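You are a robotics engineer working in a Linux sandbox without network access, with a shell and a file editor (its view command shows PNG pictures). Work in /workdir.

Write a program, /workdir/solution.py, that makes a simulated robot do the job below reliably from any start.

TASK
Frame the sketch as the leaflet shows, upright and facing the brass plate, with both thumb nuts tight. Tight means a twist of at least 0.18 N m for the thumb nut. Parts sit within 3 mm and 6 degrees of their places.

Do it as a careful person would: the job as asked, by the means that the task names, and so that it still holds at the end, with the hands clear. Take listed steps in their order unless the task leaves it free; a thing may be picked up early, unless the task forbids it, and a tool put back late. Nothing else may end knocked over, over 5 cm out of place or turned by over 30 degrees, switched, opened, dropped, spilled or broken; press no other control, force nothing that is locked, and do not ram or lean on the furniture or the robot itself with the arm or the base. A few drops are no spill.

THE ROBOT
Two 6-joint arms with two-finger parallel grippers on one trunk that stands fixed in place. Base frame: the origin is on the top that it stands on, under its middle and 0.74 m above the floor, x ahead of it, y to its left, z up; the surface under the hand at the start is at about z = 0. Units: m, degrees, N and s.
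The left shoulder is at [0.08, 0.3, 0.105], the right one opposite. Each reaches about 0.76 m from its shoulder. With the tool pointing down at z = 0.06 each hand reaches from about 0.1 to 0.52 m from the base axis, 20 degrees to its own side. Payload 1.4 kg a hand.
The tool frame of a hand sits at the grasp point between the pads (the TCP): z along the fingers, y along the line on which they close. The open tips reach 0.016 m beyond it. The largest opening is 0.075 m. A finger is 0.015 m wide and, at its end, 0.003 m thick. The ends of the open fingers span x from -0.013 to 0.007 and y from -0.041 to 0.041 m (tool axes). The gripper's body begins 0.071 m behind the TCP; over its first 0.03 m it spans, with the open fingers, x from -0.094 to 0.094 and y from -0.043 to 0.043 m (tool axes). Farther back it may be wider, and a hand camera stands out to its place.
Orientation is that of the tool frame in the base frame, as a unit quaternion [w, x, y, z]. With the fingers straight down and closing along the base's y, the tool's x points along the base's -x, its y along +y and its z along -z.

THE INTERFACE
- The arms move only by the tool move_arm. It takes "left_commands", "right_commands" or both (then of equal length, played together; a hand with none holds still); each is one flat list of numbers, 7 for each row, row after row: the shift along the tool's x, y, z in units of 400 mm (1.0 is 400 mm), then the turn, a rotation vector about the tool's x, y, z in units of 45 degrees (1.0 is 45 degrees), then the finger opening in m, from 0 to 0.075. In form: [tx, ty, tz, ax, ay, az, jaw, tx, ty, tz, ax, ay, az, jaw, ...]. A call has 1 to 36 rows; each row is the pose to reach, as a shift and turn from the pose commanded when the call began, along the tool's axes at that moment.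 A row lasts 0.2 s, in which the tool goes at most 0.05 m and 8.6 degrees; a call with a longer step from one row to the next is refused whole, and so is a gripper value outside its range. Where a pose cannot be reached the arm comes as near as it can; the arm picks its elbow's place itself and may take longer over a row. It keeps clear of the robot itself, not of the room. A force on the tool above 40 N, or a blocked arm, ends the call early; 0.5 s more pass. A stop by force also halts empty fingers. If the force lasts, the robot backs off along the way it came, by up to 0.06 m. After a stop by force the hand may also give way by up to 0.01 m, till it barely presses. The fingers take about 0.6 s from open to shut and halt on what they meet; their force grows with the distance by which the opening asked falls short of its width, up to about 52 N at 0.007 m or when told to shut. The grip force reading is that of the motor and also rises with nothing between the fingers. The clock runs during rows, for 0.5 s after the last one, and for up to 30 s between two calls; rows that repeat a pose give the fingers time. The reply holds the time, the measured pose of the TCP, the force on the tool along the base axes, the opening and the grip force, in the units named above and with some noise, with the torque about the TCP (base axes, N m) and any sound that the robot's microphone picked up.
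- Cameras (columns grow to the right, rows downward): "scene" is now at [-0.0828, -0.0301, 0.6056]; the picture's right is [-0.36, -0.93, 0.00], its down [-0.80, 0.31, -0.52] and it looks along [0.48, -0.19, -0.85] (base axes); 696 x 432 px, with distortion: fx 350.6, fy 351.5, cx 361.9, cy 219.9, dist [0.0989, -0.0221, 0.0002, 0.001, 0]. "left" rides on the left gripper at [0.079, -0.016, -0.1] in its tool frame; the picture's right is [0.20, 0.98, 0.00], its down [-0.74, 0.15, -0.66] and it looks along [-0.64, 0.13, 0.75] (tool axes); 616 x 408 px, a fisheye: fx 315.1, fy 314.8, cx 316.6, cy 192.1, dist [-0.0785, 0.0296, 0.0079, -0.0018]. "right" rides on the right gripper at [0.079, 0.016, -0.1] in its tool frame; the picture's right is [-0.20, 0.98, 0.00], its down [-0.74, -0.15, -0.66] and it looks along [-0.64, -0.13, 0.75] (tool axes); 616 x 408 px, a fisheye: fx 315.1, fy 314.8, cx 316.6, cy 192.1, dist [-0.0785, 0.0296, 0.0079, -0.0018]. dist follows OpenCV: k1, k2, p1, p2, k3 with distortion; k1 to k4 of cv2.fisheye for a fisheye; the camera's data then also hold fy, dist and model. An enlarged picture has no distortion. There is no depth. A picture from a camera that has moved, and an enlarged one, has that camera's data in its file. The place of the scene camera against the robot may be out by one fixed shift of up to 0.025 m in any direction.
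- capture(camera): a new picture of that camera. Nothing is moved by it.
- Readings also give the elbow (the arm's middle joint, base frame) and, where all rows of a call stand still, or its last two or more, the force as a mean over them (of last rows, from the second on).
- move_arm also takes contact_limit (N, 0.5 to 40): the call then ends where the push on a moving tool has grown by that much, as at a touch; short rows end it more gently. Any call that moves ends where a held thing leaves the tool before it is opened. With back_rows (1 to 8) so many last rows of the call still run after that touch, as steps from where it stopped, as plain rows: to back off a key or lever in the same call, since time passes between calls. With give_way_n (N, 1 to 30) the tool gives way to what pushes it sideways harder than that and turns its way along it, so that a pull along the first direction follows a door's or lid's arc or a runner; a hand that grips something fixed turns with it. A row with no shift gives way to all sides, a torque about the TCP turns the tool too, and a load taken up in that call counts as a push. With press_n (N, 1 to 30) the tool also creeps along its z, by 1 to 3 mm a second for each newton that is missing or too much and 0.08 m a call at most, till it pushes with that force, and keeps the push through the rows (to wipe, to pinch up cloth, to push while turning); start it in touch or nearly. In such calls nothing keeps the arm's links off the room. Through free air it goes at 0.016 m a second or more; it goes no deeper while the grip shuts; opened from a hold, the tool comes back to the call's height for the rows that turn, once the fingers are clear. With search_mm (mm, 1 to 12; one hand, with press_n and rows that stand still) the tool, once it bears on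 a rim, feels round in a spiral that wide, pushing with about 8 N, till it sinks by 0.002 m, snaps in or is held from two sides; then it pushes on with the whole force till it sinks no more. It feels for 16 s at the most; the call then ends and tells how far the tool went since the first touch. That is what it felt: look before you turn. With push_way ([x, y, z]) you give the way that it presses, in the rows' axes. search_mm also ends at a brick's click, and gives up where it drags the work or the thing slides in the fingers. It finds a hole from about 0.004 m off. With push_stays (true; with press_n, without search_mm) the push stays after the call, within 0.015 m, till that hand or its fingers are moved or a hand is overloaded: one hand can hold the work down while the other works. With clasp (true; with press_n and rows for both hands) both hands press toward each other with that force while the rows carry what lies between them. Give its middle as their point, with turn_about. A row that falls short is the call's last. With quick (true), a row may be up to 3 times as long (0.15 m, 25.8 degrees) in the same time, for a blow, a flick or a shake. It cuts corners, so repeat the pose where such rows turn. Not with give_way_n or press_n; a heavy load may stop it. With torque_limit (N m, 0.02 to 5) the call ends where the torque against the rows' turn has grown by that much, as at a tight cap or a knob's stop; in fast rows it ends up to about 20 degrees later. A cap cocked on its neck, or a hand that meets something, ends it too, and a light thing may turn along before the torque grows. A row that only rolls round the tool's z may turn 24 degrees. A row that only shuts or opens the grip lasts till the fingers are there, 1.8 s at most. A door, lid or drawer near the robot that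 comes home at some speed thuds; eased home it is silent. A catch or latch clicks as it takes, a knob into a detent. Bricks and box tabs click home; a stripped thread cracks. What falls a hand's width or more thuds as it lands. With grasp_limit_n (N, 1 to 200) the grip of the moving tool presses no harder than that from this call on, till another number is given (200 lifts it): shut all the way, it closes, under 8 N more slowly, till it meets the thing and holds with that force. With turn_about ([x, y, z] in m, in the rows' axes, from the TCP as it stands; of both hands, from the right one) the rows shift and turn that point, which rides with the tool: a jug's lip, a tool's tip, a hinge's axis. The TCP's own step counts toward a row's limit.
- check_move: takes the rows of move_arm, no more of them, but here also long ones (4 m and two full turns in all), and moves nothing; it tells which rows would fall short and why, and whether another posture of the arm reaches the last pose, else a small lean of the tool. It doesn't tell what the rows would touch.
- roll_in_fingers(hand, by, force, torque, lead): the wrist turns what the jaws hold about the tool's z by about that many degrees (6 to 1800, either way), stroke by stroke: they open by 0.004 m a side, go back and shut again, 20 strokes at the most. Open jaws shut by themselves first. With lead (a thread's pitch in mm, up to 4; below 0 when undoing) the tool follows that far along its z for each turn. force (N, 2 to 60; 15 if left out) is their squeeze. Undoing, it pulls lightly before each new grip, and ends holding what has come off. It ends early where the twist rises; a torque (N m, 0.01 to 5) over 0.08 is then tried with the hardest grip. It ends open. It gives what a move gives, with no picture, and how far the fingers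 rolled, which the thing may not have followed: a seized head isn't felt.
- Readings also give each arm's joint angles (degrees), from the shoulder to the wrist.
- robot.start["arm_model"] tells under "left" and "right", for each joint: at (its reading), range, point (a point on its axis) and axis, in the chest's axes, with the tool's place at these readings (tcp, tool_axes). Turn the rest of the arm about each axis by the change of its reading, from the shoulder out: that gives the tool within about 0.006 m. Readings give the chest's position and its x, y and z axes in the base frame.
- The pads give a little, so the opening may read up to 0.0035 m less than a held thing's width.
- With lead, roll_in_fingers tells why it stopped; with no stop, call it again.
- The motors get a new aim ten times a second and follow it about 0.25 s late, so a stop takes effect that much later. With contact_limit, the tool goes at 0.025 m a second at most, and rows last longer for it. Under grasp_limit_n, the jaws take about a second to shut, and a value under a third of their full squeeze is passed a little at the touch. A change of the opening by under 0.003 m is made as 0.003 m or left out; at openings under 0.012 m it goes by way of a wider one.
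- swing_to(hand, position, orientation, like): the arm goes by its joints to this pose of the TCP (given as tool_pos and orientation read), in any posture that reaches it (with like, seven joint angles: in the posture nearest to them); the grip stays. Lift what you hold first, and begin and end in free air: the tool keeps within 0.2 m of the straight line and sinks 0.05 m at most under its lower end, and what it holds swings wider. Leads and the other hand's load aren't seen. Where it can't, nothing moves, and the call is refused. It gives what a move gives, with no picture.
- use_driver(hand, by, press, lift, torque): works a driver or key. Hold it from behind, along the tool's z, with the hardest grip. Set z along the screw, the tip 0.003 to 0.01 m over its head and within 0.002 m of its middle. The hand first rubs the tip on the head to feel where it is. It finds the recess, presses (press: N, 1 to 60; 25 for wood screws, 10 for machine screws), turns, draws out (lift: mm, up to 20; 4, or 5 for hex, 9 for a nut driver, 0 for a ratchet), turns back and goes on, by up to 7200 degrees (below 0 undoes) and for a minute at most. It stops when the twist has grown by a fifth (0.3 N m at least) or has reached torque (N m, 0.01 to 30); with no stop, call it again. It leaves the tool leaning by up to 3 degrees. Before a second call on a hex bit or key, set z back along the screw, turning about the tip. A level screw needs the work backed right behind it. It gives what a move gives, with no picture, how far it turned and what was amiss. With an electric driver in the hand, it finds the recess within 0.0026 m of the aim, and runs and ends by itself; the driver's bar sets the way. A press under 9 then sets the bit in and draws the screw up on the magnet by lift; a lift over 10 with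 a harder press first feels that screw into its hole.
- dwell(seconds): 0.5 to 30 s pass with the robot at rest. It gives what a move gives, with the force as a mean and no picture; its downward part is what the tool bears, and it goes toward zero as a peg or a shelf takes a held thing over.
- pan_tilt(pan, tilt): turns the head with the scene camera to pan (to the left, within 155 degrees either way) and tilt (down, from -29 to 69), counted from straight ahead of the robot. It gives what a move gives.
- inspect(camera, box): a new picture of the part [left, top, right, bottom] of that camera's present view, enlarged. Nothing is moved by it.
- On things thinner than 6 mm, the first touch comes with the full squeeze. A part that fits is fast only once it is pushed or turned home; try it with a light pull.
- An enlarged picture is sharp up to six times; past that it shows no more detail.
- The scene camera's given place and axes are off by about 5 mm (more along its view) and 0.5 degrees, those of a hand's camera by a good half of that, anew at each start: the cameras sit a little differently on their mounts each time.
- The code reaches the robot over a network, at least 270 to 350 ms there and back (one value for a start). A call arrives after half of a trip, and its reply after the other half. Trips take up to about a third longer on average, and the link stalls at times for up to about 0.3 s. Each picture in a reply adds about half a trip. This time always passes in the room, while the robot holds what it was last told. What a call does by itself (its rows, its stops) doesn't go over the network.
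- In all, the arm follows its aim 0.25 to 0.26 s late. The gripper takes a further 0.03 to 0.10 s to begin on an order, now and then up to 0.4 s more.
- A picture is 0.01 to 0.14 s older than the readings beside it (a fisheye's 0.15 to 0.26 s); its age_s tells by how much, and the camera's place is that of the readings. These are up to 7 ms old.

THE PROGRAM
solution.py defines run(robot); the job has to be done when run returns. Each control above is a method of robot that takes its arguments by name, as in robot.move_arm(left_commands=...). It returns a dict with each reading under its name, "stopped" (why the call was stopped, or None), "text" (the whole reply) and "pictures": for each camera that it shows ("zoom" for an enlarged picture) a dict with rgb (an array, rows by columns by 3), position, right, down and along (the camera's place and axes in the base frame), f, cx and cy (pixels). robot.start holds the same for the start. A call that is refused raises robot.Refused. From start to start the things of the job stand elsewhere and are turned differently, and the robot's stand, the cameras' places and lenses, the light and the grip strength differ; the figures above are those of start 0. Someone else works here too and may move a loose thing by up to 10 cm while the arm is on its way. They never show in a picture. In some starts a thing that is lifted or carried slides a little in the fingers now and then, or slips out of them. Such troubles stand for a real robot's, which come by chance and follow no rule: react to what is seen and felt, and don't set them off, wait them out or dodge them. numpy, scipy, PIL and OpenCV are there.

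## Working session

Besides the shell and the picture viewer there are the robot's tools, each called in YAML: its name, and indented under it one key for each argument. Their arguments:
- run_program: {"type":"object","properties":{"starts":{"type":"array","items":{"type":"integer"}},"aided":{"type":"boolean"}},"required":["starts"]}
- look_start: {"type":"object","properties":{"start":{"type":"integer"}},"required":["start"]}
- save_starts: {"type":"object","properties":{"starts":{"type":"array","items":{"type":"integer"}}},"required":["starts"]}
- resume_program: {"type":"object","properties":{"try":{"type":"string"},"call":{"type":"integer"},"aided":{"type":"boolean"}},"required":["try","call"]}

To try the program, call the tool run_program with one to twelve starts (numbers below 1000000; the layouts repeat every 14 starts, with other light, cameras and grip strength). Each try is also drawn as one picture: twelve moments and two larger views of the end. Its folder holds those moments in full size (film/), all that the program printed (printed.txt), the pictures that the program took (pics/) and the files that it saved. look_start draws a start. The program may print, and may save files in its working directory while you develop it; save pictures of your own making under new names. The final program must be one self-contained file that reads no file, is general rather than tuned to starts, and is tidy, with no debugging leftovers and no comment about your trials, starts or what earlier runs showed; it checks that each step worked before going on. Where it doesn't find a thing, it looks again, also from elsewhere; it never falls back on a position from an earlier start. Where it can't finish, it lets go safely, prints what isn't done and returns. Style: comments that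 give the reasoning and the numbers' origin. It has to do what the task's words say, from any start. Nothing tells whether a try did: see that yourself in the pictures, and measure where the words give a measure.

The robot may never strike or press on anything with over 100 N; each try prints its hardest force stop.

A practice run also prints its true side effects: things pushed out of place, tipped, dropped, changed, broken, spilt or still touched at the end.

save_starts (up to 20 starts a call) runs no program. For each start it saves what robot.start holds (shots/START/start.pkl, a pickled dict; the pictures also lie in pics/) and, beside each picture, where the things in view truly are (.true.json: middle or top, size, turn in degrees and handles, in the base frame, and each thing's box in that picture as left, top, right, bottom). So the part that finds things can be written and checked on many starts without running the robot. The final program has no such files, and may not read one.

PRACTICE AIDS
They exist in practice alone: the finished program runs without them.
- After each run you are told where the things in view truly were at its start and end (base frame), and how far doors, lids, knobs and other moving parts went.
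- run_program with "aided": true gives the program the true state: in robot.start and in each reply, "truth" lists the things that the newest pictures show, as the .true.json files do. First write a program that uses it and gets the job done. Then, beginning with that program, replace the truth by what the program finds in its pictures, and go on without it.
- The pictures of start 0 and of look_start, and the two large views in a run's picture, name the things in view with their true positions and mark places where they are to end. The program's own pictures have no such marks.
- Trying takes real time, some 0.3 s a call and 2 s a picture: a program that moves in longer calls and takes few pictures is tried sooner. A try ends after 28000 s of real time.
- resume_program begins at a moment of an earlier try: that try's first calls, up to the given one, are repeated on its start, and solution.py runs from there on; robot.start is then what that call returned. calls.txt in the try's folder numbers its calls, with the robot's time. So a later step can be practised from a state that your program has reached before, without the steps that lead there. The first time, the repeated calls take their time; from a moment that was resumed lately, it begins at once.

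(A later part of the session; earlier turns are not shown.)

```bash
cd /workdir && cat src/60_scene.py
```

```text
# ---------------------------------------------------------------- looking at the table

class Scene:
    """The robot, the parts, and the ways to find and measure them."""

    def __init__(self, robot):
        self.robot = robot
        belief = self.belief = Belief()
        self.table = Node(belief)
        self.arm, self.idle_arm = Arm(robot, belief, "right"), Arm(robot, belief, "left")
        data = robot.start["pictures"]["scene"]
        self.head = Camera("scene", data, self.table, given_pose(data), spread((12, 12, 16), 0.6))
        self.base = Part(belief, "base", base_shape(), BASE_GRIPS, lift=0.05, mass=0.5)
        self.rack = Part(belief, "rack", rack_shape())
        self.rail = Part(belief, "top rail", rail_shape(), RAIL_GRIPS)
        self.sides = [Part(belief, "side", side_shape(), SIDE_GRIPS, lift=0.045) for _ in range(2)]
        self.nuts = [Part(belief, "thumb nut", nut_shape(), NUT_GRIPS) for _ in range(2)]
        self.sketch = Part(belief, "sketch", sheet_shape(None), sheet_grips(96, 82), lift=0.028)
        self.mount = Part(belief, "mount", sheet_shape(None, window=True), sheet_grips(96), lift=0.028)
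        self.pane = Part(belief, "pane", sheet_shape(None), sheet_grips(96), lift=0.028)
        self.sheets = [self.sketch, self.mount, self.pane]
        self.loose = [self.base, self.rack, self.rail, *self.sides, *self.nuts]
        self.grip = None                     # on the part in the hand
        self.target = None                   # the seat that it is on its way to
        self.setbacks = 0                    # in the step at hand
        self.bounds = np.array([0.44, 0.17])   # the x and y up to which the table holds nothing but the parts

    def parts(self):
        return [part for part in self.loose + self.sheets if part.found]

    def stance(self, part):
        """The pose that the closing fingers give the part. A sheet has 3 degrees of play either way in its slot:
        cocked any more, it would take the rack along. A little forward spares the wrist."""
        if part.parent is not self.rack:
            return part.pose
        return part.pose @ spin(0, 1.5 * DEG - unstep(part.seen_from(self.rack))[3])

    # -- pictures

    def robot_balls(self):
        balls = [np.c_[arm.balls(arm.q, arm.width)] for arm in (self.arm, self.idle_arm)]
        return np.vstack(balls + [POLE])

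    def balls_before(self, camera):
        """The robot's balls in the camera's axes, without those of the camera's own housing."""
        balls = self.robot_balls()
        balls[:, :3] = apply(inv(camera.pose), balls[:, :3])
        return balls[norm(balls[:, :3]) > balls[:, 3] + 0.02]

    def cover(self, camera, part):
        """A test for what the robot and the other parts hide from the camera. The pane hides nothing."""
        balls = self.balls_before(camera) + (0, 0, 0, 1 * MM)
        others = [(camera.seen_from(other), other.shape.boxes) for other in self.parts()
                  if other not in (part, self.pane)]

        def hidden(points):
            covered = behind_balls(points, np.zeros(3), balls)
            for M, boxes in others:
                covered |= behind_boxes(apply(M, points), M[:3, 3], boxes)
            return covered
        return hidden

    def snap(self, camera):
        picture = Picture(self.robot.capture(camera=camera.name)["pictures"][camera.name], camera)
        if camera.table_colour is None:
            # Most of what lies ahead of the robot is bare table.
            spots = np.mgrid[0.05:0.4:0.01, -0.55:0.15:0.01, 0:1].reshape(3, -1).T
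            M = inv(camera.pose)
            spots = spots[picture.shows(M, spots) & ~behind_balls(apply(M, spots), np.zeros(3), self.balls_before(camera))]
            u, v = picture.pixels(M, spots).astype(int).T
            camera.table_colour = np.median(picture.log[v, u], 0)
        return picture

    def zoom(self, camera, points, border=6):
        """An enlarged picture of these points of the room, or None if they aren't in view."""
        if camera.table_colour is None:
            self.snap(camera)
        M, lens = inv(camera.pose), camera.lens
        points = points[lens.shows(M, points, border=0)]
        if len(points) == 0:
            return None
        uv = lens.pixels(M, points)
        middle, half = (uv.min(0) + uv.max(0)) / 2, np.maximum(np.ptp(uv, axis=0) / 2 + border, 30)
        box = np.r_[np.maximum(middle - half, 0), np.minimum(middle + half, lens.size)]
        return Picture(self.robot.inspect(camera=camera.name, box=box.astype(int).tolist())["pictures"]["zoom"], camera)

    def in_view(self, camera, part):
        """The part's edges that the camera should see, as points of the room, one a millimetre."""
        M = part.seen_from(camera)
        points = part.shape.edges_from(inv(M)[:3, 3])[:, :3]
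        points = points[camera.lens.shows(M, points)]
        covered = behind_boxes(points, inv(M)[:3, 3], part.shape.boxes) | self.cover(camera, part)(apply(M, points))
        return apply(part.pose, points[~covered])

    # -- measuring

    def measure(self, picture, part):
        """Takes the part's fit into the belief. True: it is there. False: it isn't. None: can't tell."""
        camera = picture.camera
        hidden, M, doubt = self.cover(camera, part), part.seen_from(camera), part.doubt(camera)
        match = best_match(picture, part.shape, M, doubt, hidden)
        if match is None:
            return None
        if match.quality < 0.7 and len(match.points) > 50:
            # A far better fit a little way off shows that the belief was too sure of itself.
            wider = best_match(picture, part.shape, M, doubt + np.diag(spread(2, 0.8) ** 2), hidden)
            if wider and wider.quality > max(match.quality + 0.15, 0.7):
                match = wider
                self.arm.tool.unsettle()
                part.slide(1, 0.7)
        if not match.convinces(hidden):
            return False
        # A short piece of edge fits in many places, so it counts only if it fits very well.
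        if match.quality > 0.5 + 8 / len(match.points):
            self.belief.update(part, camera, match.misfit)
        return True

    def look(self, camera, part, *others):
        """An enlarged picture of the part, in which the others are measured too."""
        points = self.in_view(camera, part)
        if len(points) < 25:
            return None
        doubt = np.sqrt(np.linalg.eigvalsh(part.doubt(camera)[:3, :3]).max())
        border = 6 + 2.5 * doubt * camera.lens.data["f"] / norm(points - camera.pose[:3, 3]).mean()
        picture = self.zoom(camera, points, border)
        for other in others:
            self.measure(picture, other)
        return self.measure(picture, part)

    # -- finding

    def overview(self, camera):
        """A whole picture, kept with what is needed to search it later. Known parts in it set the camera right."""
        picture = self.snap(camera)
        for part in (self.base, self.rack, self.rail):
            if part.parent is self.table and len(self.in_view(camera, part)) > 300:
                self.measure(picture, part)
        picture.q, picture.free = self.arm.q, np.ones(picture.size[::-1], np.float32)
        balls = self.balls_before(camera)
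        balls = balls[balls[:, 2] > 0.2 * norm(balls[:, :3])]
        for uv, ball in zip(picture.pixels(np.eye(4), balls[:, :3]), balls):
            rim = ball[:3] + 1.1 * ball[3] * np.vstack([np.eye(3), -np.eye(3)])
            radius = np.percentile(norm(picture.pixels(np.eye(4), rim) - uv), 70) + 3
            cv2.circle(picture.free, uv.astype(int).tolist(), int(min(radius, 200)), 0, -1)
        return picture

    def viewpoint(self, picture):
        """Where that picture was taken from, by what is known now."""
        camera = picture.camera
        if camera is self.head:
            return camera.pose
        return self.arm.tool.frames(picture.q)[6] @ camera.seen_from(self.arm.tool)

    def candidates(self, part, pictures):
        """Poses on the table at which the part would cover pixels of its colour in all pictures."""
        cell, views = 4 * MM, []
        xs, ys = np.arange(-0.1, 0.56, cell), np.arange(-0.66, 0.3, cell)
        # The leaflet's drawings and the other work on the table have the parts' colours too.
        unlikely = np.add.outer(3 * np.maximum(xs - 0.44, 0), 2 * np.maximum(ys - 0.15, 0) + 3 * np.maximum(-0.56 - ys, 0))
        for picture in pictures:
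            M, free = inv(self.viewpoint(picture)), picture.free.copy()
            for other in self.parts():
                for lo, hi in other.shape.hull if other is not part else ():
                    corners = apply(other.pose, box_corners(lo - 2 * MM, hi + 2 * MM))
                    if apply(M, corners)[:, 2].min() > 0.02:
                        cv2.fillConvexPoly(free, cv2.convexHull(picture.pixels(M, corners).astype(np.int32)), 0)
            views.append((picture, M, free))
        found = []
        for toppled, rests in enumerate(part.shape.rests):
            length, width, height = np.ptp(apply(rests[0], part.shape.corners()), axis=0)
            seen, coloured = np.zeros((2, len(xs), len(ys)))
            for z in height * np.array([0.15, 0.5, 0.85]):
                grid = np.stack(np.meshgrid(xs, ys, z, indexing="ij"), -1)[:, :, 0]
                for picture, M, free in views:
                    uv = picture.pixels(M, grid)
                    weight = picture.shows(M, grid) * picture.lookup(free, uv) / 3
                    seen += weight
                    coloured += weight * picture.lookup(picture.colours[part.shape.colour], uv)
            reach = np.arange(-34, 35) * cell
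            scores, yaws = [], np.arange(0, 180, 6 if length > 0.05 else 45) * DEG

            def share(area):
                area = area / area.sum()
                return cv2.filter2D(coloured, -1, area) / (cv2.filter2D(seen, -1, area) + 0.5)

            for yaw in yaws:
                along = np.add.outer(reach * np.cos(yaw), reach * np.sin(yaw))
                across = np.add.outer(-reach * np.sin(yaw), reach * np.cos(yaw))
                outside = np.maximum(abs(along) - length / 2, abs(across) - width / 2)
                # Only the rim counts, since sheets may hide the middle; a floor or a door goes on beyond it.
                scores.append(share(abs(outside + 0.007) < 0.007) - 0.6 * share(abs(outside - 0.014) < 0.008))
            score, turn = np.max(scores, 0) - unlikely - 0.1 * toppled, np.argmax(scores, 0)
            for _ in range(4):
                i, j = np.unravel_index(score.argmax(), score.shape)
                found.append((score[i, j], on_table(xs[i], ys[j], yaws[turn[i, j]]), rests))
                score[np.hypot.outer(xs - xs[i], ys - ys[j]) < max(0.03, 0.4 * length)] = 0
        return [f for f in sorted(found, key=lambda f: -f[0]) if f[0] > 0.15]

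    def confirm(self, part, spot, rests, camera):
        """Fits the part to an enlarged picture of a candidate, in each way that it could lie there."""
        shape = part.shape
        small = shape.size[0] < 0.05
        slim = np.ptp(apply(rests[0], shape.corners()), axis=0)[0] < 0.05   # its outline doesn't tell its turn

        def suppose(turn, rest):
            part.put(self.table, spot @ spin(2, turn * DEG) @ rest)
            part.slide(6, 8 if slim else 4)

        suppose(0, rests[0])
        if len(self.in_view(camera, part)) > 0.6 * len(Match.all_in_view(shape, part.seen_from(camera))):
            picture, hidden, tried = self.zoom(camera, part.corners(), 16), self.cover(camera, part), []
            for rest in rests:
                period = 360 / shape.turn_symmetry if abs(rest[2, 2]) > 0.5 else 360
                for turn in np.arange(0, period, 20 if slim else 180):
                    suppose(turn, rest)
                    tried.append((best_match(picture, shape, part.seen_from(camera), part.doubt(camera), hidden), (turn, rest)))
            match, way = max(tried, key=lambda t: t[0].explained * (1 + t[0].marks_seen()) if t[0] else -np.inf)
            # The leaflet has drawings that fit a small part's edges, but not its colour all over.
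            if match and match.quality > 0.6 and match.convinces(hidden) and match.colour_share(hidden) > 0.7 * small:
                suppose(*way)
                self.belief.update(part, camera, match.misfit)
                return True
        part.parent = None
        return False
```

```bash
cd /workdir && cat src/70_plans.py
```

```text
# ---------------------------------------------------------------- where the arm can go

def on_the_table(points):
    """The part of the top on which things may be put down."""
    return (points[..., 0] > 0.0) & (points[..., 1] > -0.56)


class Room:
    """What the arm has to keep clear of. places maps parts to their poses, real or imagined.
    The robot itself keeps the hand off its foot, mostly by less than the usual berth."""

    def __init__(self, scene, places, berth=0.02):
        self.scene, self.arm, self.places, self.berth, self.foot = scene, scene.arm, places, berth, scene.arm.foot
        self.boxes = [(inv(M), (lo + hi) / 2, (hi - lo) / 2) for part, M in places.items() for lo, hi in part.shape.hull]
        idle = np.c_[scene.idle_arm.balls(scene.idle_arm.q, OPEN)]
        self.balls = np.vstack([idle[idle[:, 3] > 12 * MM] + (0, 0, 0, 10 * MM), POLE])

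    @classmethod
    def now(cls, scene, without=(), berth=0.02):
        return cls(scene, {part: part.pose for part in scene.parts() if part not in (scene.arm.load, *without)}, berth)

    def changed(self, places, without=()):
        return Room(self.scene, {part: M for part, M in {**self.places, **places}.items() if part not in without}, self.berth)

    def gaps(self, centres, radii):
        """The distance from each ball to the nearest thing, the table aside."""
        x, y, z = np.moveaxis(centres, -1, 0)
        # The leaflet leans back just beyond the farthest part; other work lies to the left of the parts.
        far, left = self.scene.bounds
        gap = np.minimum(np.maximum(far + 0.35 * z - x, z - 0.28), np.maximum(left - y, z - 0.11))
        off = centres - self.foot * (1, 1, 0)
        column, plate = np.maximum(norm(off[..., :2]) - 0.058, z - 0.16), norm(np.maximum(abs(off) - (0.046, 0.11, 0.016), 0))
        gap = np.minimum(gap, np.minimum(column, plate) - self.berth)
        flat = centres.reshape(-1, 3)
        gap = np.minimum(gap.ravel(), (cdist(flat, self.balls[:, :3]) - self.balls[:, 3]).min(1))
        low = flat[:, 2] < 0.25
        flat, nearest = flat[low], gap[low]
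        for M, middle, half in self.boxes:
            nearest = np.minimum(nearest, norm(np.maximum(abs(apply(M, flat) - middle) - half, 0)))
        gap[low] = nearest
        return gap.reshape(x.shape) - radii

    def clearance(self, q, width, load=None, held=None, table=0.0):
        """The least gap at each posture. held is the load's pose in the tool; table is added to gaps above it."""
        frames, (centres, radii) = self.arm.tool.frames(q), self.arm.balls(q, width)
        centres, radii = centres[..., :-5, :], radii[:-5]   # the last five make up the shoulder
        if load is not None:
            skin = apply(frames[..., 6, :, :] @ held, load.shape.skin)
            centres, radii = np.concatenate([skin, centres], -2), np.r_[np.full(skin.shape[-2], 1 * MM), radii]
        # All but the last twelve, which make up the limbs, may meet the upper arm.
        off = apply(inv(frames[..., 1, :, :]), centres[..., :-12, :])
        off[..., 2] -= np.clip(off[..., 2], 0, 0.264)
        own = (norm(off) - 0.045 - radii[:-12]).min(-1) - min(self.berth, 0)
        return np.minimum(np.minimum(self.gaps(centres, radii), centres[..., 2] - radii + table).min(-1), own)

    def route(self, start, goal, width, load=None, held=None):
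        """Joint angles to stop at on a clear way to the goal, or None. A heavy load stays low."""
        rng, heavy = np.random.default_rng(0), load is not None and load.heavy
        ends = self.clearance(np.array([start, goal]), width, load, held)

        def via(fraction, wildness):
            q = start + fraction * (goal - start)
            change = rng.normal(size=6) * wildness * np.array([25, 20, 20, 0, 15, 40]) * DEG
            change[1:3] -= rng.uniform(0, 1, 2) ** (1 + heavy) * np.array([30, 12]) * DEG
            change[3] = -change[1] - change[2]
            return np.clip(q + change, Q_LOW + 3 * DEG, Q_HIGH - 3 * DEG)

        def cost(way):
            stops = np.array([start, *way])
            height = forward(self.arm.hand, stops)[:, 2, 3].max()
            return norm(np.diff(stops, axis=0) * (1, 1.5, 1.5, 0.5, 0.5, 0.4)).sum() + 25 * heavy * height

        def clear(way, margin, tight_for=0.0):
            stops = [start, *way]
            path = np.vstack([np.linspace(a, b, int(abs(b - a).max() / (2.5 * DEG)) + 2) for a, b in zip(stops, way)])
            if heavy:
                path = self.arm.levelled(path, held)
                if range_left(path).min() < min(range_left(path[[0, -1]]).min(), 2 * DEG):
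                    return False
            run = np.r_[0, np.cumsum(norm(np.diff(forward(self.arm.hand, path)[:, :3, 3], axis=0)))]
            # Near its ends the way may be as tight as they are.
            near_ends = np.maximum(ends + 0.2 * (np.c_[run, run[-1] - run] - tight_for), np.minimum(ends, 6 * MM))
            need = np.minimum(margin, near_ends.min(1)) - 2 * MM
            return all((self.clearance(path[part], width, load, held) > need[part]).all()
                       for part in (slice(2, None, 5), slice(None)))

        if clear([goal], 0.02):
            return [goal]
        for margin, wildness, tight_for in ((0.02, 0.25, 0), (0.02, 1.0, 0), (0.012, 0.6, 0), (0.014, 0.2, 0.04), (0.01, 0.5, 0.06)):
            ways = [[via(rng.uniform(), wildness), goal] for _ in range(60)]
            ways += [[via(rng.uniform(-0.1, 0.3), wildness / 2), via(rng.uniform(0.7, 1.1), wildness / 2), goal]
                     for _ in range(140)]
            for way in sorted(ways, key=cost):
                if clear(way, margin, tight_for):
                    return way
        return None


# ---------------------------------------------------------------- grips

class Grip:
    """The tool's pose on a part. With turn 0 the fingers close along the part's y and lean toward its +x."""

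    def __init__(self, x, z, turn, lean, width, cost, back=0, roll=0):
        self.pose = (shift(x * MM, 0, z * MM) @ spin(2, turn * DEG) @ spin(1, -lean * DEG) @ DOWN
                     @ shift(z=-back * MM) @ spin(2, roll * DEG))
        self.width, self.cost = width * MM, cost
        self.opening = max(width + 20, 32) * MM   # on the way to the part


# The wrist can't point the fingers straight down above about 0.18 m, so tall lifts need a leaning grip.
SIDE_GRIPS = [Grip(0, 82, turn, lean, 24 if turn % 180 else 36, abs(abs(lean) - 28) / 20 + 0.3 * (turn % 180 > 0) + back / 8, back)
              for turn in (0, 90, 180, 270) for lean in range(-56, 64, 7) for back in (0, 8)]
# Taken lower down, it can be lifted even from beside the arm's foot.
SIDE_GRIPS += [Grip(0, z, turn, lean, 24 if turn % 180 else 36, (100 - z) / 5)
               for z in (67, 52) for turn in (0, 90, 180, 270) for lean in (-28, -14, 0, 14, 28)]
# Straight across its middle, a lying side can be taken anywhere, but not stood up.
SIDE_GRIPS += [Grip(0, 51, turn, lean, 24 if turn % 180 else 36, 12, back=8) for turn in (0, 90, 180, 270) for lean in (-90, 90)]
# On low parts the fingertips, 16 mm beyond the TCP, stay 3 mm above the table.
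RAIL_GRIPS = [Grip(x, 3 + 16 * np.cos(lean * DEG) + 6 * abs(np.sin(lean * DEG)), turn, lean, 36, abs(lean - 10) / 20 + abs(x) / 25)
              for turn in (0, 180) for x in (-40, -20, 0, 20, 40) for lean in range(-20, 41, 10)]
# Leaning by 15 degrees puts the wrist right above the nut, so that the arm hardly moves while it turns it.
NUT_GRIPS = [Grip(0, 3 + 16 * np.cos(lean * DEG) + 6 * abs(np.sin(lean * DEG)), 0, lean, 26, abs(lean - 15) / 6)
             for lean in (15, 25, 0, -7, -15, -30)]
# A dropped nut may lie on its edge or upside down. Near the table the hand can lean by 47 degrees toward its
# camera and by 43 the other way, so one carry by the fingertips turns the nut over by a quarter.
NUT_GRIPS += [Grip(0, z, 180 * (lean < 0), lean, 26, 8, back=12) for z, lean in ((11.5, 47), (11.5, -43), (7, 137), (7, -133))]
# These only take it to where there is room for that: by its knurl, or by its two faces.
NUT_GRIPS += [Grip(0, 7 if abs(lean) > 135 else 10.5, 180 * (lean < 0), lean, 26, 8, back=8) for lean in (65, 105, 165, -75, -105, -165)]
NUT_GRIPS += [Grip(0, 9, 0, 90, 18, 8, back=8, roll=roll) for roll in (90, -90)]
# The base is too wide for the jaws. Pinched along its length, a rod bears its weight without swinging.
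BASE_GRIPS = [Grip(x, 100, turn, lean, 6, abs(lean) / 10)
              for x in (-79, 79) for turn in (90, 270) for lean in (-15, 0, 15, 30)]


def sheet_grips(*heights):
    """Sheets are taken near the top edge, so that the fingers needn't go far in between them."""
    return [Grip(-way * x, z, 90 - way * 90, lean, 2.9, abs(lean - 28) / 15 + x / 40 + (96 - z) / 14)
            for z in heights for way in (1, -1) for x in (0, 20, 40) for lean in range(14, 57, 7)]


def grip_costs(room, part, poses, rise, roughly=False):
    """For each of the part's poses and each grip, how awkward it is to hold it there and rise above;
    infinite if it can't be done. Roughly, only the arm's reach counts."""
    grips = part.grips
    hands = np.asarray(poses)[..., None, :, :] @ np.array([grip.pose for grip in grips])
    q = room.arm.tool.readings_for(np.stack([hands, shift(z=rise) @ hands]))
    spare = range_left(q).min(0) / DEG
    # A wrist turned far sideways nears its singular posture.
    costs = np.where(spare > 2.5, np.maximum(9 - spare, 0) / 2 + abs(q[..., 4]).max(0) ** 2, np.inf)
    costs[abs(hands[..., 2, 1]) > 0.1] = np.inf   # the fingers have to close on a level line
    fine = np.isfinite(costs)
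    if fine.any() and not roughly:
        openings = np.broadcast_to([grip.opening for grip in grips], fine.shape)[fine]
        gap = room.changed({}, without=[part]).clearance(q[:, fine], openings, table=6 * MM).min(0) / MM
        costs[fine] += np.where(gap > 4, np.maximum(12 - gap, 0) / 3, np.inf)
    return costs + [grip.cost / 2 for grip in grips]


def pick_costs(room, part, poses, roughly=False):
    """Likewise for taking it up: one row for each of its twins."""
    return grip_costs(room, part, np.asarray(poses)[..., None, :, :] @ np.array(part.shape.twins), part.lift, roughly)


@dataclass
class Carry:
    cost: float
    twin: np.ndarray   # which of the part's look-alike poses the grip refers to
    grip: Grip
    goal: np.ndarray


def best_carry(part, picks, places, goals):
    """Joins pick_costs with the grip_costs at the goals."""
    costs = picks[:, None] + places
    twin, goal, grip = np.unravel_index(costs.argmin(), costs.shape)
    return Carry(costs.min(), part.shape.twins[twin], part.grips[grip], goals[goal])


def free_spots(room, part, rest):
    """Poses on the table with room about them, and how much each is to be avoided."""
    radius, azimuth, yaw = np.mgrid[0.2:0.42:0.035, -80:90:8, 0:360:30].reshape(3, -1)
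    spots = spin(2, azimuth * DEG) @ shift(1) @ spin(2, yaw * DEG)
    spots[:, :2, 3] = spots[:, :2, 3] * radius[:, None] + room.foot[:2]
    skin = apply(rest, part.shape.skin)
    outline = apply(spots, skin[skin[:, 2] < 2 * MM]) + 0.01 * EZ
    gap = room.changed({}, without=[part]).gaps(outline, 0).min(1)
    fine = (gap > 0.025) & on_the_table(outline).all(1)
    spots, costs = spots[fine] @ rest, (np.maximum(0.07 - gap, 0) * 40 + abs(radius - 0.29) * 8)[fine]
    costs += 3 * norm(spots[:, :2, 3] - part.pose[:2, 3])
    return spots[np.argsort(costs)[:360]], np.sort(costs)[:360]


def plan_stopover(room, part, picks, places=None, later=None):
    """A carry to a spot on the table from which the goal is in easy reach, or else to any good spot.
    places are the grip_costs at the goal; later is the other arm's room, if that is to take the part from there."""
    def total(spots, roughly):
        there = grip_costs(room, part, spots, part.lift, roughly)
        again = pick_costs(later or room, part, spots, roughly or later is not None).min(-2)
        onward = again.min(-1) if places is None else np.minimum((again + places.min(0)).min(-1), again.min(-1) + 20)
        return (picks.min(0) + there).min(-1) + np.minimum(onward, 30), there

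    # What has toppled is stood up if that can be done.
    for rest in itertools.chain(*part.shape.rests):
        spots, costs = free_spots(room, part, rest)
        for batch in np.array_split(np.argsort(costs + total(spots, True)[0]), len(spots) // 12 + 1)[:8]:
            totals, there = total(spots[batch], False)
            if np.isfinite(totals).any():
                best = (totals + costs[batch]).argmin()
                carry = best_carry(part, picks, there[best, None], spots[batch[best], None])
                carry.cost = totals[best] + costs[batch[best]]
                return carry
    return None


# ---------------------------------------------------------------- where to build the frame
# The parts' seats in the base's axes, and from how far above they are lowered.

SIDE_SEATS = {end: shift(end * (ROD_X - HOLE_X), 0, POCKET_FLOOR) @ spin(2, (1 - end) * np.pi / 2) for end in (1, -1)}
SHEET_SEATS = [shift(0, groove * GROOVE_PITCH, BASE_TOP) for groove in (1, 0, -1)]
RAIL_SEAT = shift(z=SIDE_TOP)
NUT_SEATS = {end: shift(end * ROD_X, 0, SIDE_TOP + 14 * MM) for end in (1, -1)}
SIDE_RISE, SHEET_RISE, RAIL_RISE, NUT_RISE = (ROD_TOP - POCKET_FLOOR + 5 * MM, SIDE_TOP - BASE_TOP + 14 * MM,
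                                              ROD_TOP - SIDE_TOP + 5 * MM, ROD_TOP - SIDE_TOP - 9 * MM)


TURNS = spin(2, np.arange(0, 360, 15) * DEG)


def building_costs(scene, room, sites, roughly):
    """How awkward all steps would be with the base at these sites (at one site, unless roughly)."""
    costs = 0
    for end, seat in SIDE_SEATS.items():
        costs += grip_costs(room, scene.sides[0], sites @ seat, SIDE_RISE, roughly).min(-1)
    if not roughly:
        room = room.changed({side: sites @ seat for side, seat in zip(scene.sides, SIDE_SEATS.values())})
    for sheet, seat in zip(scene.sheets, SHEET_SEATS):
        costs += (pick_costs(room, sheet, scene.stance(sheet), roughly).min(0) + grip_costs(room, sheet, sites @ seat, SHEET_RISE, roughly)).min(-1)
        room = room.changed({}, without=[sheet])
    costs += grip_costs(room, scene.rail, sites @ RAIL_SEAT, RAIL_RISE, roughly).min(-1)
    for seat in NUT_SEATS.values():
        costs += grip_costs(room, scene.nuts[0], (sites @ seat)[..., None, :, :] @ TURNS[::2], NUT_RISE, roughly).min((-1, -2))
        # The fingers need a good part of a turn for each stroke.
        reach = range_left(room.arm.tool.readings_for((sites @ shift(z=6 * MM) @ seat)[..., None, :, :] @ TURNS @ NUT_GRIPS[0].pose))
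        costs += 24 / np.maximum((reach > 2 * DEG).sum(-1) - 1, 0.1)
    # The head's camera sees the frame best to the left of the arm.
    azimuth = heading(sites[..., :2, 3] - room.foot[:2]) / DEG
    return costs + np.maximum(40 - azimuth, 0) / 6


def in_the_way(room, sites, margin=0.025):
    """For each part, at which sites it would be too near the base."""
    near = {}
    for part, M in room.places.items():
        skin = apply(inv(sites) @ M, part.shape.skin[::3])
        near[part] = norm(np.maximum(abs(skin[..., :2]) - (0.105, 0.04), 0)).min(-1) < margin
    return near


def plan_site(scene):
    """The site for the base, and the parts that have to make way for it."""
    base, room = scene.base, Room.now(scene, without=[scene.base])
    radius, azimuth, turn = np.mgrid[0.23:0.36:0.015, -60:85:6, 120:241:12].reshape(3, -1)
    sites = spin(2, azimuth * DEG) @ shift(1) @ spin(2, turn * DEG)
    sites[:, :2, 3] = sites[:, :2, 3] * radius[:, None] + room.foot[:2]
    outline = apply(sites, base.shape.skin[base.shape.skin[:, 2] == 0]) + 0.01 * EZ
    fixed = Room(scene, {scene.rack: scene.rack.pose})
    sites = sites[(fixed.gaps(outline, 0).min(1) > 0.022) & on_the_table(outline).all(1)]
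    sites = np.concatenate([base.pose[None], sites])
    movable = [scene.rail, *scene.sides, *scene.nuts]
    blocked = np.array([in_the_way(room, sites)[part] for part in movable]).T
    blocked[0] = False
    effort = 3 * blocked.sum(1) + 5 * norm(sites[:, :2, 3] - base.pose[:2, 3]) + 2 * (np.arange(len(sites)) > 0)
    # Only sites near the least effort can win, which saves working out the others.
    picks = pick_costs(room, base, base.pose)[0]
    effort += np.minimum((picks + grip_costs(room, base, sites, base.lift, True)).min(-1), 6) * (np.arange(len(sites)) > 0)
    rough = np.full(len(sites), np.inf)
    for batch in np.array_split(np.argsort(effort), len(sites) // 100 + 1):
        if effort[batch[0]] + 4 < rough.min():
            rough[batch] = effort[batch] + building_costs(scene, room, sites[batch], True)
    best, now = (np.inf, None, []), {part: min(pick_costs(Room.now(scene), part, part.pose).min(), 12) for part in movable}
    for i in np.argsort(rough)[:60]:
        if rough[i] < best[0]:
            moved = list(itertools.compress(movable, blocked[i]))
            there = room.changed({base: sites[i]}, without=moved)
            cost = effort[i] + building_costs(scene, there, sites[i], False)
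            for part in movable if cost < best[0] else ():
                cost += now[part] if part in moved else min(pick_costs(there, part, part.pose).min(), 12)
            if cost < best[0]:
                log("site", round(rough[i], 1), round(cost, 1), round(effort[i], 1), fmt(sites[i]), len(moved))
                best = (cost, sites[i], moved)
    return best[1:]


def plan_haul(scene, site, picks):
    """A carry of the base that has a clear way, the base's poses on that way, and the sides that have to
    make way for it. None if no one grip suits both ends."""
    base, room = scene.base, Room.now(scene, without=[scene.base], berth=0)
    costs = picks[0] + grip_costs(room, base, site, base.lift)
    for without in ([], scene.sides[:1], scene.sides[1:], scene.sides):
        for i in np.argsort(costs)[:min(np.isfinite(costs).sum(), 4)]:
            grip = base.grips[i]
            start, goal = room.arm.tool.readings_for(shift(z=base.lift) @ np.array([base.pose, site]) @ grip.pose)
            way = room.changed({}, without).route(start, goal, grip.width, base, inv(grip.pose))
            if way is not None:
                path = np.vstack([np.linspace(a, b, 8) for a, b in zip([start, *way], way)])
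                return Carry(costs[i], np.eye(4), grip, site), room.arm.tool.frames(path)[:, 6] @ inv(grip.pose), without
    return None
```

```bash
cd /workdir && cat src/80_handling.py
```

```text
# ---------------------------------------------------------------- finding and handling the parts

class Unfinished(Exception):
    """The job can't go on."""


HOVER = 4 * MM   # the rocking stays within this


class Handler(Scene):
    # The hand's camera looks straight down from 0.37 m, with the hand well above everything.
    LOOKOUT = np.array([0, -20, 100, 86, -20, 100]) * DEG
    TURNS = np.array([-90, -55, -20, 15, 50])

    def go(self, goal):
        """To these readings by a clear way."""
        arm = self.arm
        arm.find_aim()
        held = arm.load and arm.load.seen_from(arm.tool)
        way = Room.now(self, berth=0).route(arm.q, goal, arm.jaw if arm.load is None else arm.width, arm.load, held)
        if way is None:
            raise Trouble("no clear way for the arm")
        arm.glide(*way)

    def survey(self, turns):
        """Looks the table over with both cameras and finds the parts that aren't known."""
        arm, pictures = self.arm, []
        arm.jaw = 4 * MM   # shut fingers hide the least
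        for turn in sorted(turns, reverse=bool(arm.q[0] > 0)):
            goal = self.LOOKOUT + turn * DEG * np.eye(6)[0]
            if pictures:
                arm.glide(goal)
            else:
                self.go(goal)
            if turn in (min(turns), max(turns)):
                pictures.append(self.overview(self.head))
                self.find([self.base, self.rail], pictures, [self.head], 1)
            pictures.append(self.overview(arm.camera))
        # Each part that is found takes its colour out of the search for the others.
        self.find(self.loose, pictures, [self.head], 1)
        self.find(self.loose, pictures, [self.head, arm.camera], 4)

    def set_bounds(self):
        corners = np.vstack([part.corners() for part in self.parts()])
        self.bounds = np.array([corners[:, 0].max() + 0.015, max(0.13, corners[:, 1].max() + 0.06)])

    def take_stock(self):
        """Someone may have moved a thing. Whatever isn't in its place is searched for."""
        for part in self.loose:
            if part.parent is self.table:
                whole = len(Match.all_in_view(part.shape, part.seen_from(self.head)))
                if len(self.in_view(self.head, part)) > 0.4 * whole and not self.still_there(self.head, part):
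                    part.parent = None
        if self.base.found + self.rack.found == 1:
            self.find([self.base, self.rack], [self.overview(self.head)], [self.head], 2)
        for turns in (self.TURNS, self.TURNS + 17):
            if self.arm.load is None and not all(part.found for part in self.loose):
                self.survey(turns)

    def still_there(self, camera, part):
        """Looks for the part where it was, and then a little wider."""
        for wider in (False, True):
            if wider and part.parent is self.table:
                part.slide(5, 5)
            if self.look(camera, part) is not False:
                return True
        return False

    def find(self, parts, pictures, cameras, tries):
        for part in parts:
            for _, spot, rests in [] if part.found else self.candidates(part, pictures)[:tries]:
                if any((camera is self.head or self.view_from_above(part, spot @ rests[0]))
                       and self.confirm(part, spot, rests, camera) for camera in cameras):
                    if part is self.rack:
                        self.find_sheets()
                    break

    def find_sheets(self):
        """The rack's front is the long side toward the robot."""
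        rack = self.rack
        if rack.found and rack.pose[:2, 1] @ rack.pose[:2, 3] < 0:
            rack.hand_to(self.table, twin=spin(2, np.pi))
        for sheet in self.sheets:
            if sheet.parent in (None, rack):
                self.expect_in_rack(sheet)

    def slot_of(self, sheet):
        """The sketch has the back slot and the pane the front one."""
        return shift(0, (1 - self.sheets.index(sheet)) * SLOT_PITCH, SLOT_FLOOR)

    def expect_in_rack(self, sheet):
        sheet.put(self.rack, self.slot_of(sheet) @ spin(0, -3 * DEG), spread((1, 0.7, 0.2), (3.5, 0.1, 0.4)))

    def view_from_above(self, part, M):
        """Brings the hand's camera to where it sees a part at the pose M."""
        arm = self.arm
        middle = apply(M, part.shape.middle)
        # What lies ahead of the fingers, or to a side of that, is in the clear part of the picture.
        turn, lean, sway = np.mgrid[0:360:15, -45:31:15, -40:41:20].reshape(3, -1) * DEG
        aimed = pose(p=middle) @ spin(2, turn) @ spin(1, lean) @ spin(0, sway) @ DOWN
        offsets = np.array(list(itertools.product([0], (0, -0.07, 0.07), (-0.09, -0.115, -0.14, -0.165, -0.2))))
        views = np.concatenate([aimed @ shift(*offset) for offset in offsets])
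        q, eyes = arm.tool.readings_for(views), (views @ arm.camera.local)[:, :3, 3]
        costs = abs(norm((eyes - middle)[:, :2]) - 0.11) * 20 + norm(q - arm.q) / 3 + np.repeat(abs(offsets[:, 1]), len(aimed)) * 10
        high = views[:, 2, 3] > 0.135   # above a side that hasn't been found yet
        room = Room.now(self, berth=0.005).changed({part: M})
        for i in sorted(np.nonzero(high & (range_left(q) > 3 * DEG))[0], key=costs.__getitem__):
            blocked = any(behind_boxes(apply(inv(N), [middle]), apply(inv(N), eyes[i]), other.shape.hull)[0]
                          for other, N in room.places.items() if other is not part)
            limbs = np.c_[arm.balls(q[i], arm.jaw)][-8:]
            if not blocked and not behind_balls(middle[None], eyes[i], limbs)[0] and room.clearance(q[i], arm.jaw) > 0.025:
                self.go(q[i])
                return True
        return False

    # -- taking and moving

    def tool_for(self, M):
        """The tool's pose that gives the held part the pose M."""
        return M @ self.arm.tool.seen_from(self.arm.load)

    def readings_for(self, M):
        q = self.arm.tool.readings_for(M)
        if range_left(q) < -1 * DEG:
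            raise Trouble("a pose is out of reach")
        return np.clip(q, Q_LOW, Q_HIGH)

    def make_sure(self, part, camera=None):
        if not self.still_there(camera or self.arm.camera, part):
            (self.rack if part.parent is self.rack else part).parent = None
            raise Trouble(f"the {part.name} isn't where it was")

    def take(self, part, carry, opening=None):
        """Grips the part and lifts it."""
        arm, tool, grip = self.arm, self.arm.tool, carry.grip
        part.hand_to(part.parent, carry.twin)
        arm.jaw = opening or grip.opening

        def above():
            return shift(z=part.lift) @ pose((self.stance(part) @ grip.pose)[:3, :3], (part.pose @ grip.pose)[:3, 3])

        self.go(self.readings_for(above()))
        self.make_sure(part)
        if abs((inv(above()) @ tool.pose)[1, 3]) > 3 * MM:
            arm.straight(above())
        arm.straight(self.stance(part) @ grip.pose)
        log("down", fmt(inv(self.stance(part) @ grip.pose) @ tool.pose))
        self.make_sure(part)
        if norm((inv(self.stance(part) @ grip.pose) @ tool.pose)[:3, 3]) > 8 * MM:
            raise Trouble(f"the fingers didn't get down to the {part.name}")
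        part.hand_to(tool, inv(part.pose) @ self.stance(part))
        arm.set_jaw(0)
        log("width", arm.width, arm.reply["right_grasp_force"])
        if not -4.5 * MM < arm.width - grip.width < 3 * MM or arm.width < 1 * MM:
            raise Trouble(f"the fingers missed the {part.name}")
        arm.load, self.grip = part, grip
        self.squeeze(part, grip)
        arm.straight(shift(z=part.lift) @ tool.pose)
        self.check_hold()

    def squeeze(self, part, grip):
        """The pads centre the part and turn it flat against them."""
        slopes = (adjoint(inv(grip.pose)) / spread(0.3, 0.5)[:, None])[[1, 3, 5]]
        part.loosen(spread(2, 2.5))
        self.belief.update(part, self.arm.tool, lambda M: (slopes @ unstep(grip.pose @ M), slopes))

    def check_hold(self, *others):
        """Measures anew how the part lies in the fingers, since it may slide along the pads at any time."""
        arm, part, grip = self.arm, self.arm.load, self.grip
        # It can swing about the line on which the fingers close, and the base about the rod that it hangs by.
        pivot, axis = (shift(*grip.pose[:3, 3]), 2) if part is self.base else (grip.pose, 1)
        for slide in (1, 3):
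            part.loosen(spread((2.5 * slide, 0.1, 2.5 * slide), (0.15, 1.5 * slide, 0.15)), arm.tool.seen_from(part))
            part.loosen(spread(0, 3 * slide * EZ * (axis == 2)), pivot)
            if self.look(arm.camera, part, *others) is not False:
                return
        for angle in [*sorted(range(-120, 121, 15), key=abs), 0]:
            part.put(arm.tool, inv(grip.pose) @ pivot @ spin(axis, angle * DEG) @ inv(pivot), spread(1, 1))
            part.loosen(spread((8, 0, 8), 0), arm.tool.seen_from(part))
            part.loosen(spread(0, 6 * np.eye(3)[axis]), pivot)
            if self.look(arm.camera, part):
                break
        raise Trouble(f"the {part.name} isn't in the fingers as it was")

    def watch(self, *targets):
        """Measures the held part and what it is to go into, from the hand and from the head."""
        self.check_hold(*targets)
        self.look(self.head, self.arm.load, *targets)

    def aim(self, part_pose, point, tolerance, *targets):
        """Holds the part so that a dip takes it through the pose part_pose(), with its point within the tolerance."""
        arm, part = self.arm, self.arm.load

        def goal():
            q = self.readings_for(self.tool_for(part_pose()))
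            q[1] += HOVER / arm.point_slopes(apply(part_pose(), point))[2, 1]
            return q, arm.tool.frames(q)[6] @ part.seen_from(arm.tool)

        def miss():
            return apply(inv(goal()[1]) @ part.pose, point) - point

        def aimed(slack):
            turn = unstep(inv(goal()[1]) @ part.pose)[3:]
            return (abs(miss()) < slack * np.array(tolerance)).all(), (abs(turn) < slack * np.array([0.6, 0.8, 0.3]) * DEG).all()

        for _ in range(5):
            for _ in range(4):
                if aimed(1)[1]:
                    # The wrist is left as it is, and the big joints alone bring the point to its place.
                    change = np.linalg.solve(arm.point_slopes(apply(part.pose, point))[:, :3], -part.pose[:3, :3] @ miss())
                    arm.settle(arm.q + np.r_[change, 0, 0, 0], joints=3)
                else:
                    arm.settle(goal()[0])
                log("  settled", miss() / MM, fmt(inv(goal()[1]) @ part.pose), arm.trim / DEG)
                if all(aimed(1)):
                    break
            self.watch(*targets)
            log("  watched", miss() / MM, fmt(inv(goal()[1]) @ part.pose), np.sqrt(np.diag(part.doubt(targets[0]))) / spread(1, 1))
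            if all(aimed(1.4)):
                return

    def let_go(self, parent, width=None):
        """Opens the fingers and draws them straight up."""
        arm, part = self.arm, self.arm.load
        part.hand_to(parent)
        arm.load = None
        arm.set_jaw(width or self.grip.opening)
        arm.rise(part.lift)

    def set_down(self, goal):
        """Puts the held part on the table."""
        arm, part = self.arm, self.arm.load
        self.go(self.readings_for(self.tool_for(shift(z=part.lift) @ goal)))
        self.check_hold()
        arm.straight(self.tool_for(shift(z=-2 * MM) @ goal), mm_a_row=4)
        log("on spot", fmt(inv(goal) @ part.pose))
        self.let_go(self.table)
        spot = on_table(*apply(part.pose, part.shape.middle)[:2], heading((part.pose @ inv(goal))[:3, 0]))
        part.put(self.table, spot @ part.rest(goal))
        part.slide(2, 2)
        if part in self.nuts:   # it is quick to tip over
            self.confirm(part, shift(*spot[:2, 3]), part.shape.rests[0], arm.camera)
            if not part.found:
                raise Trouble("the thumb nut has rolled away")
        self.make_sure(part)

    def picks(self, part, without=()):
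        """The pick_costs for a part where it is. Near its foot, the robot is asked whether it would go there."""
        cramped, tight, roomy = (pick_costs(Room.now(self, without, berth), part, self.stance(part)) for berth in (-0.012, 0.002, 0.035))
        costs = np.minimum(tight, cramped + 4)
        inward = (self.arm.foot - part.pose[:3, 3]) * (1, 1, 0)
        stance = shift(*inward / norm(inward) * 3 * MM) @ self.stance(part)   # with some room for errors
        doubtful = sorted(zip(*np.nonzero(np.isfinite(costs) & ~np.isfinite(roomy))), key=costs.__getitem__)
        for n, (twin, grip) in enumerate(doubtful):
            hand = stance @ part.shape.twins[twin] @ part.grips[grip].pose
            fine = n < 80 and self.arm.would_reach([shift(z=part.lift) @ hand, hand], part.grips[grip].opening)
            costs[twin, grip] += 1 if fine else np.inf
        log("asked", part.name, len(doubtful), sum(np.isfinite(costs[i]) for i in doubtful), costs.min())
        # After a setback, chance helps to choose another way.
        return costs + np.random.default_rng(self.setbacks).uniform(0, self.setbacks, costs.shape)

    def move(self, part, carry):
        self.take(part, carry)
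        self.set_down(carry.goal)

    def put_aside(self, part, shape, poses):
        """Puts the part where it leaves room for that shape at those poses."""
        kept_free = {Part(Belief(), "", shape): shift(z=-M[2, 3]) @ M for M in poses}
        carry = plan_stopover(Room.now(self).changed(kept_free), part, self.picks(part))
        if carry is None:
            raise Trouble(f"the {part.name} can't be put aside")
        self.move(part, carry)

    def put_back(self):
        """Frees the hand, on the nearest spot that suits its grip."""
        part, room = self.arm.load, Room.now(self)
        for rest in itertools.chain(*part.shape.rests):
            spots, costs = free_spots(room, part, rest)
            q = self.arm.tool.readings_for(self.tool_for(np.array([spots, shift(z=part.lift) @ spots])))
            for i in [i for i in np.nonzero(range_left(q).min(0) > 2 * DEG)[0] if norm(q[1, i] - self.arm.q) < 2.5][:40]:
                if room.clearance(q[:, i], self.grip.opening, table=6 * MM).min() > 5 * MM:
                    return self.set_down(spots[i])
        raise Trouble(f"there is no place for the {part.name}")

    def make_reachable(self, part):
        """Clears away the neighbour that is in the hand's way, or has the left arm bring the part nearer."""
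        others = [other for other in (self.rail, *self.sides, *self.nuts) if other.parent is self.table and other is not part]
        for other in sorted(others, key=lambda other: norm(other.pose[:3, 3] - part.pose[:3, 3]))[:2]:
            if self.picks(part, without=[other]).min() < self.picks(part).min() and np.isfinite(self.picks(other).min()):
                return self.put_aside(other, other.shape, [other.pose])
        if part in self.sheets:
            raise Trouble(f"the {part.name} is out of reach")
        self.go(self.LOOKOUT - 55 * DEG * np.eye(6)[0])
        later = Room.now(self)
        self.change_arms()
        self.go(self.LOOKOUT - 30 * DEG * np.eye(6)[0])
        self.look(self.arm.camera, part)
        carry = plan_stopover(Room.now(self), part, self.picks(part), later=later)
        if carry is None:
            raise Trouble(f"the {part.name} is out of reach")
        self.move(part, carry)
        self.change_arms()

    def change_arms(self):
        if self.arm.hand == "left":
            self.go(self.LOOKOUT + 30 * DEG * np.eye(6)[0])
        self.arm, self.idle_arm = self.idle_arm, self.arm

    def fetch(self, part, goals, rise):
        """Takes the part so that it can be lowered onto one of the goals, which is returned.
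        Where no grip suits both places, it is put down on the way and taken anew."""
        for _ in range(5):
            room = Room.now(self)
            # The fingers are meant to come near the sheets that are in the frame.
            framed = [sheet for sheet in self.sheets if sheet.parent is self.base]
            picks, places = self.picks(part), grip_costs(room.changed({}, framed), part, goals, rise)
            carry = best_carry(part, picks, places, goals)
            stopover = plan_stopover(room, part, picks, places) if carry.cost > 5 and part not in self.sheets else None
            log("plan", carry.cost, fmt(carry.grip.pose), stopover and (stopover.cost, fmt(stopover.grip.pose), fmt(stopover.goal)))
            if np.isfinite(carry.cost) and (stopover is None or carry.cost < stopover.cost + 2):
                self.take(part, carry)
                return carry.goal
            if not np.isfinite(places).any():
                break
            if stopover is None:
                self.make_reachable(part)
            else:
                self.move(part, stopover)
        raise Trouble(f"the {part.name} can't be taken so that it fits")
```

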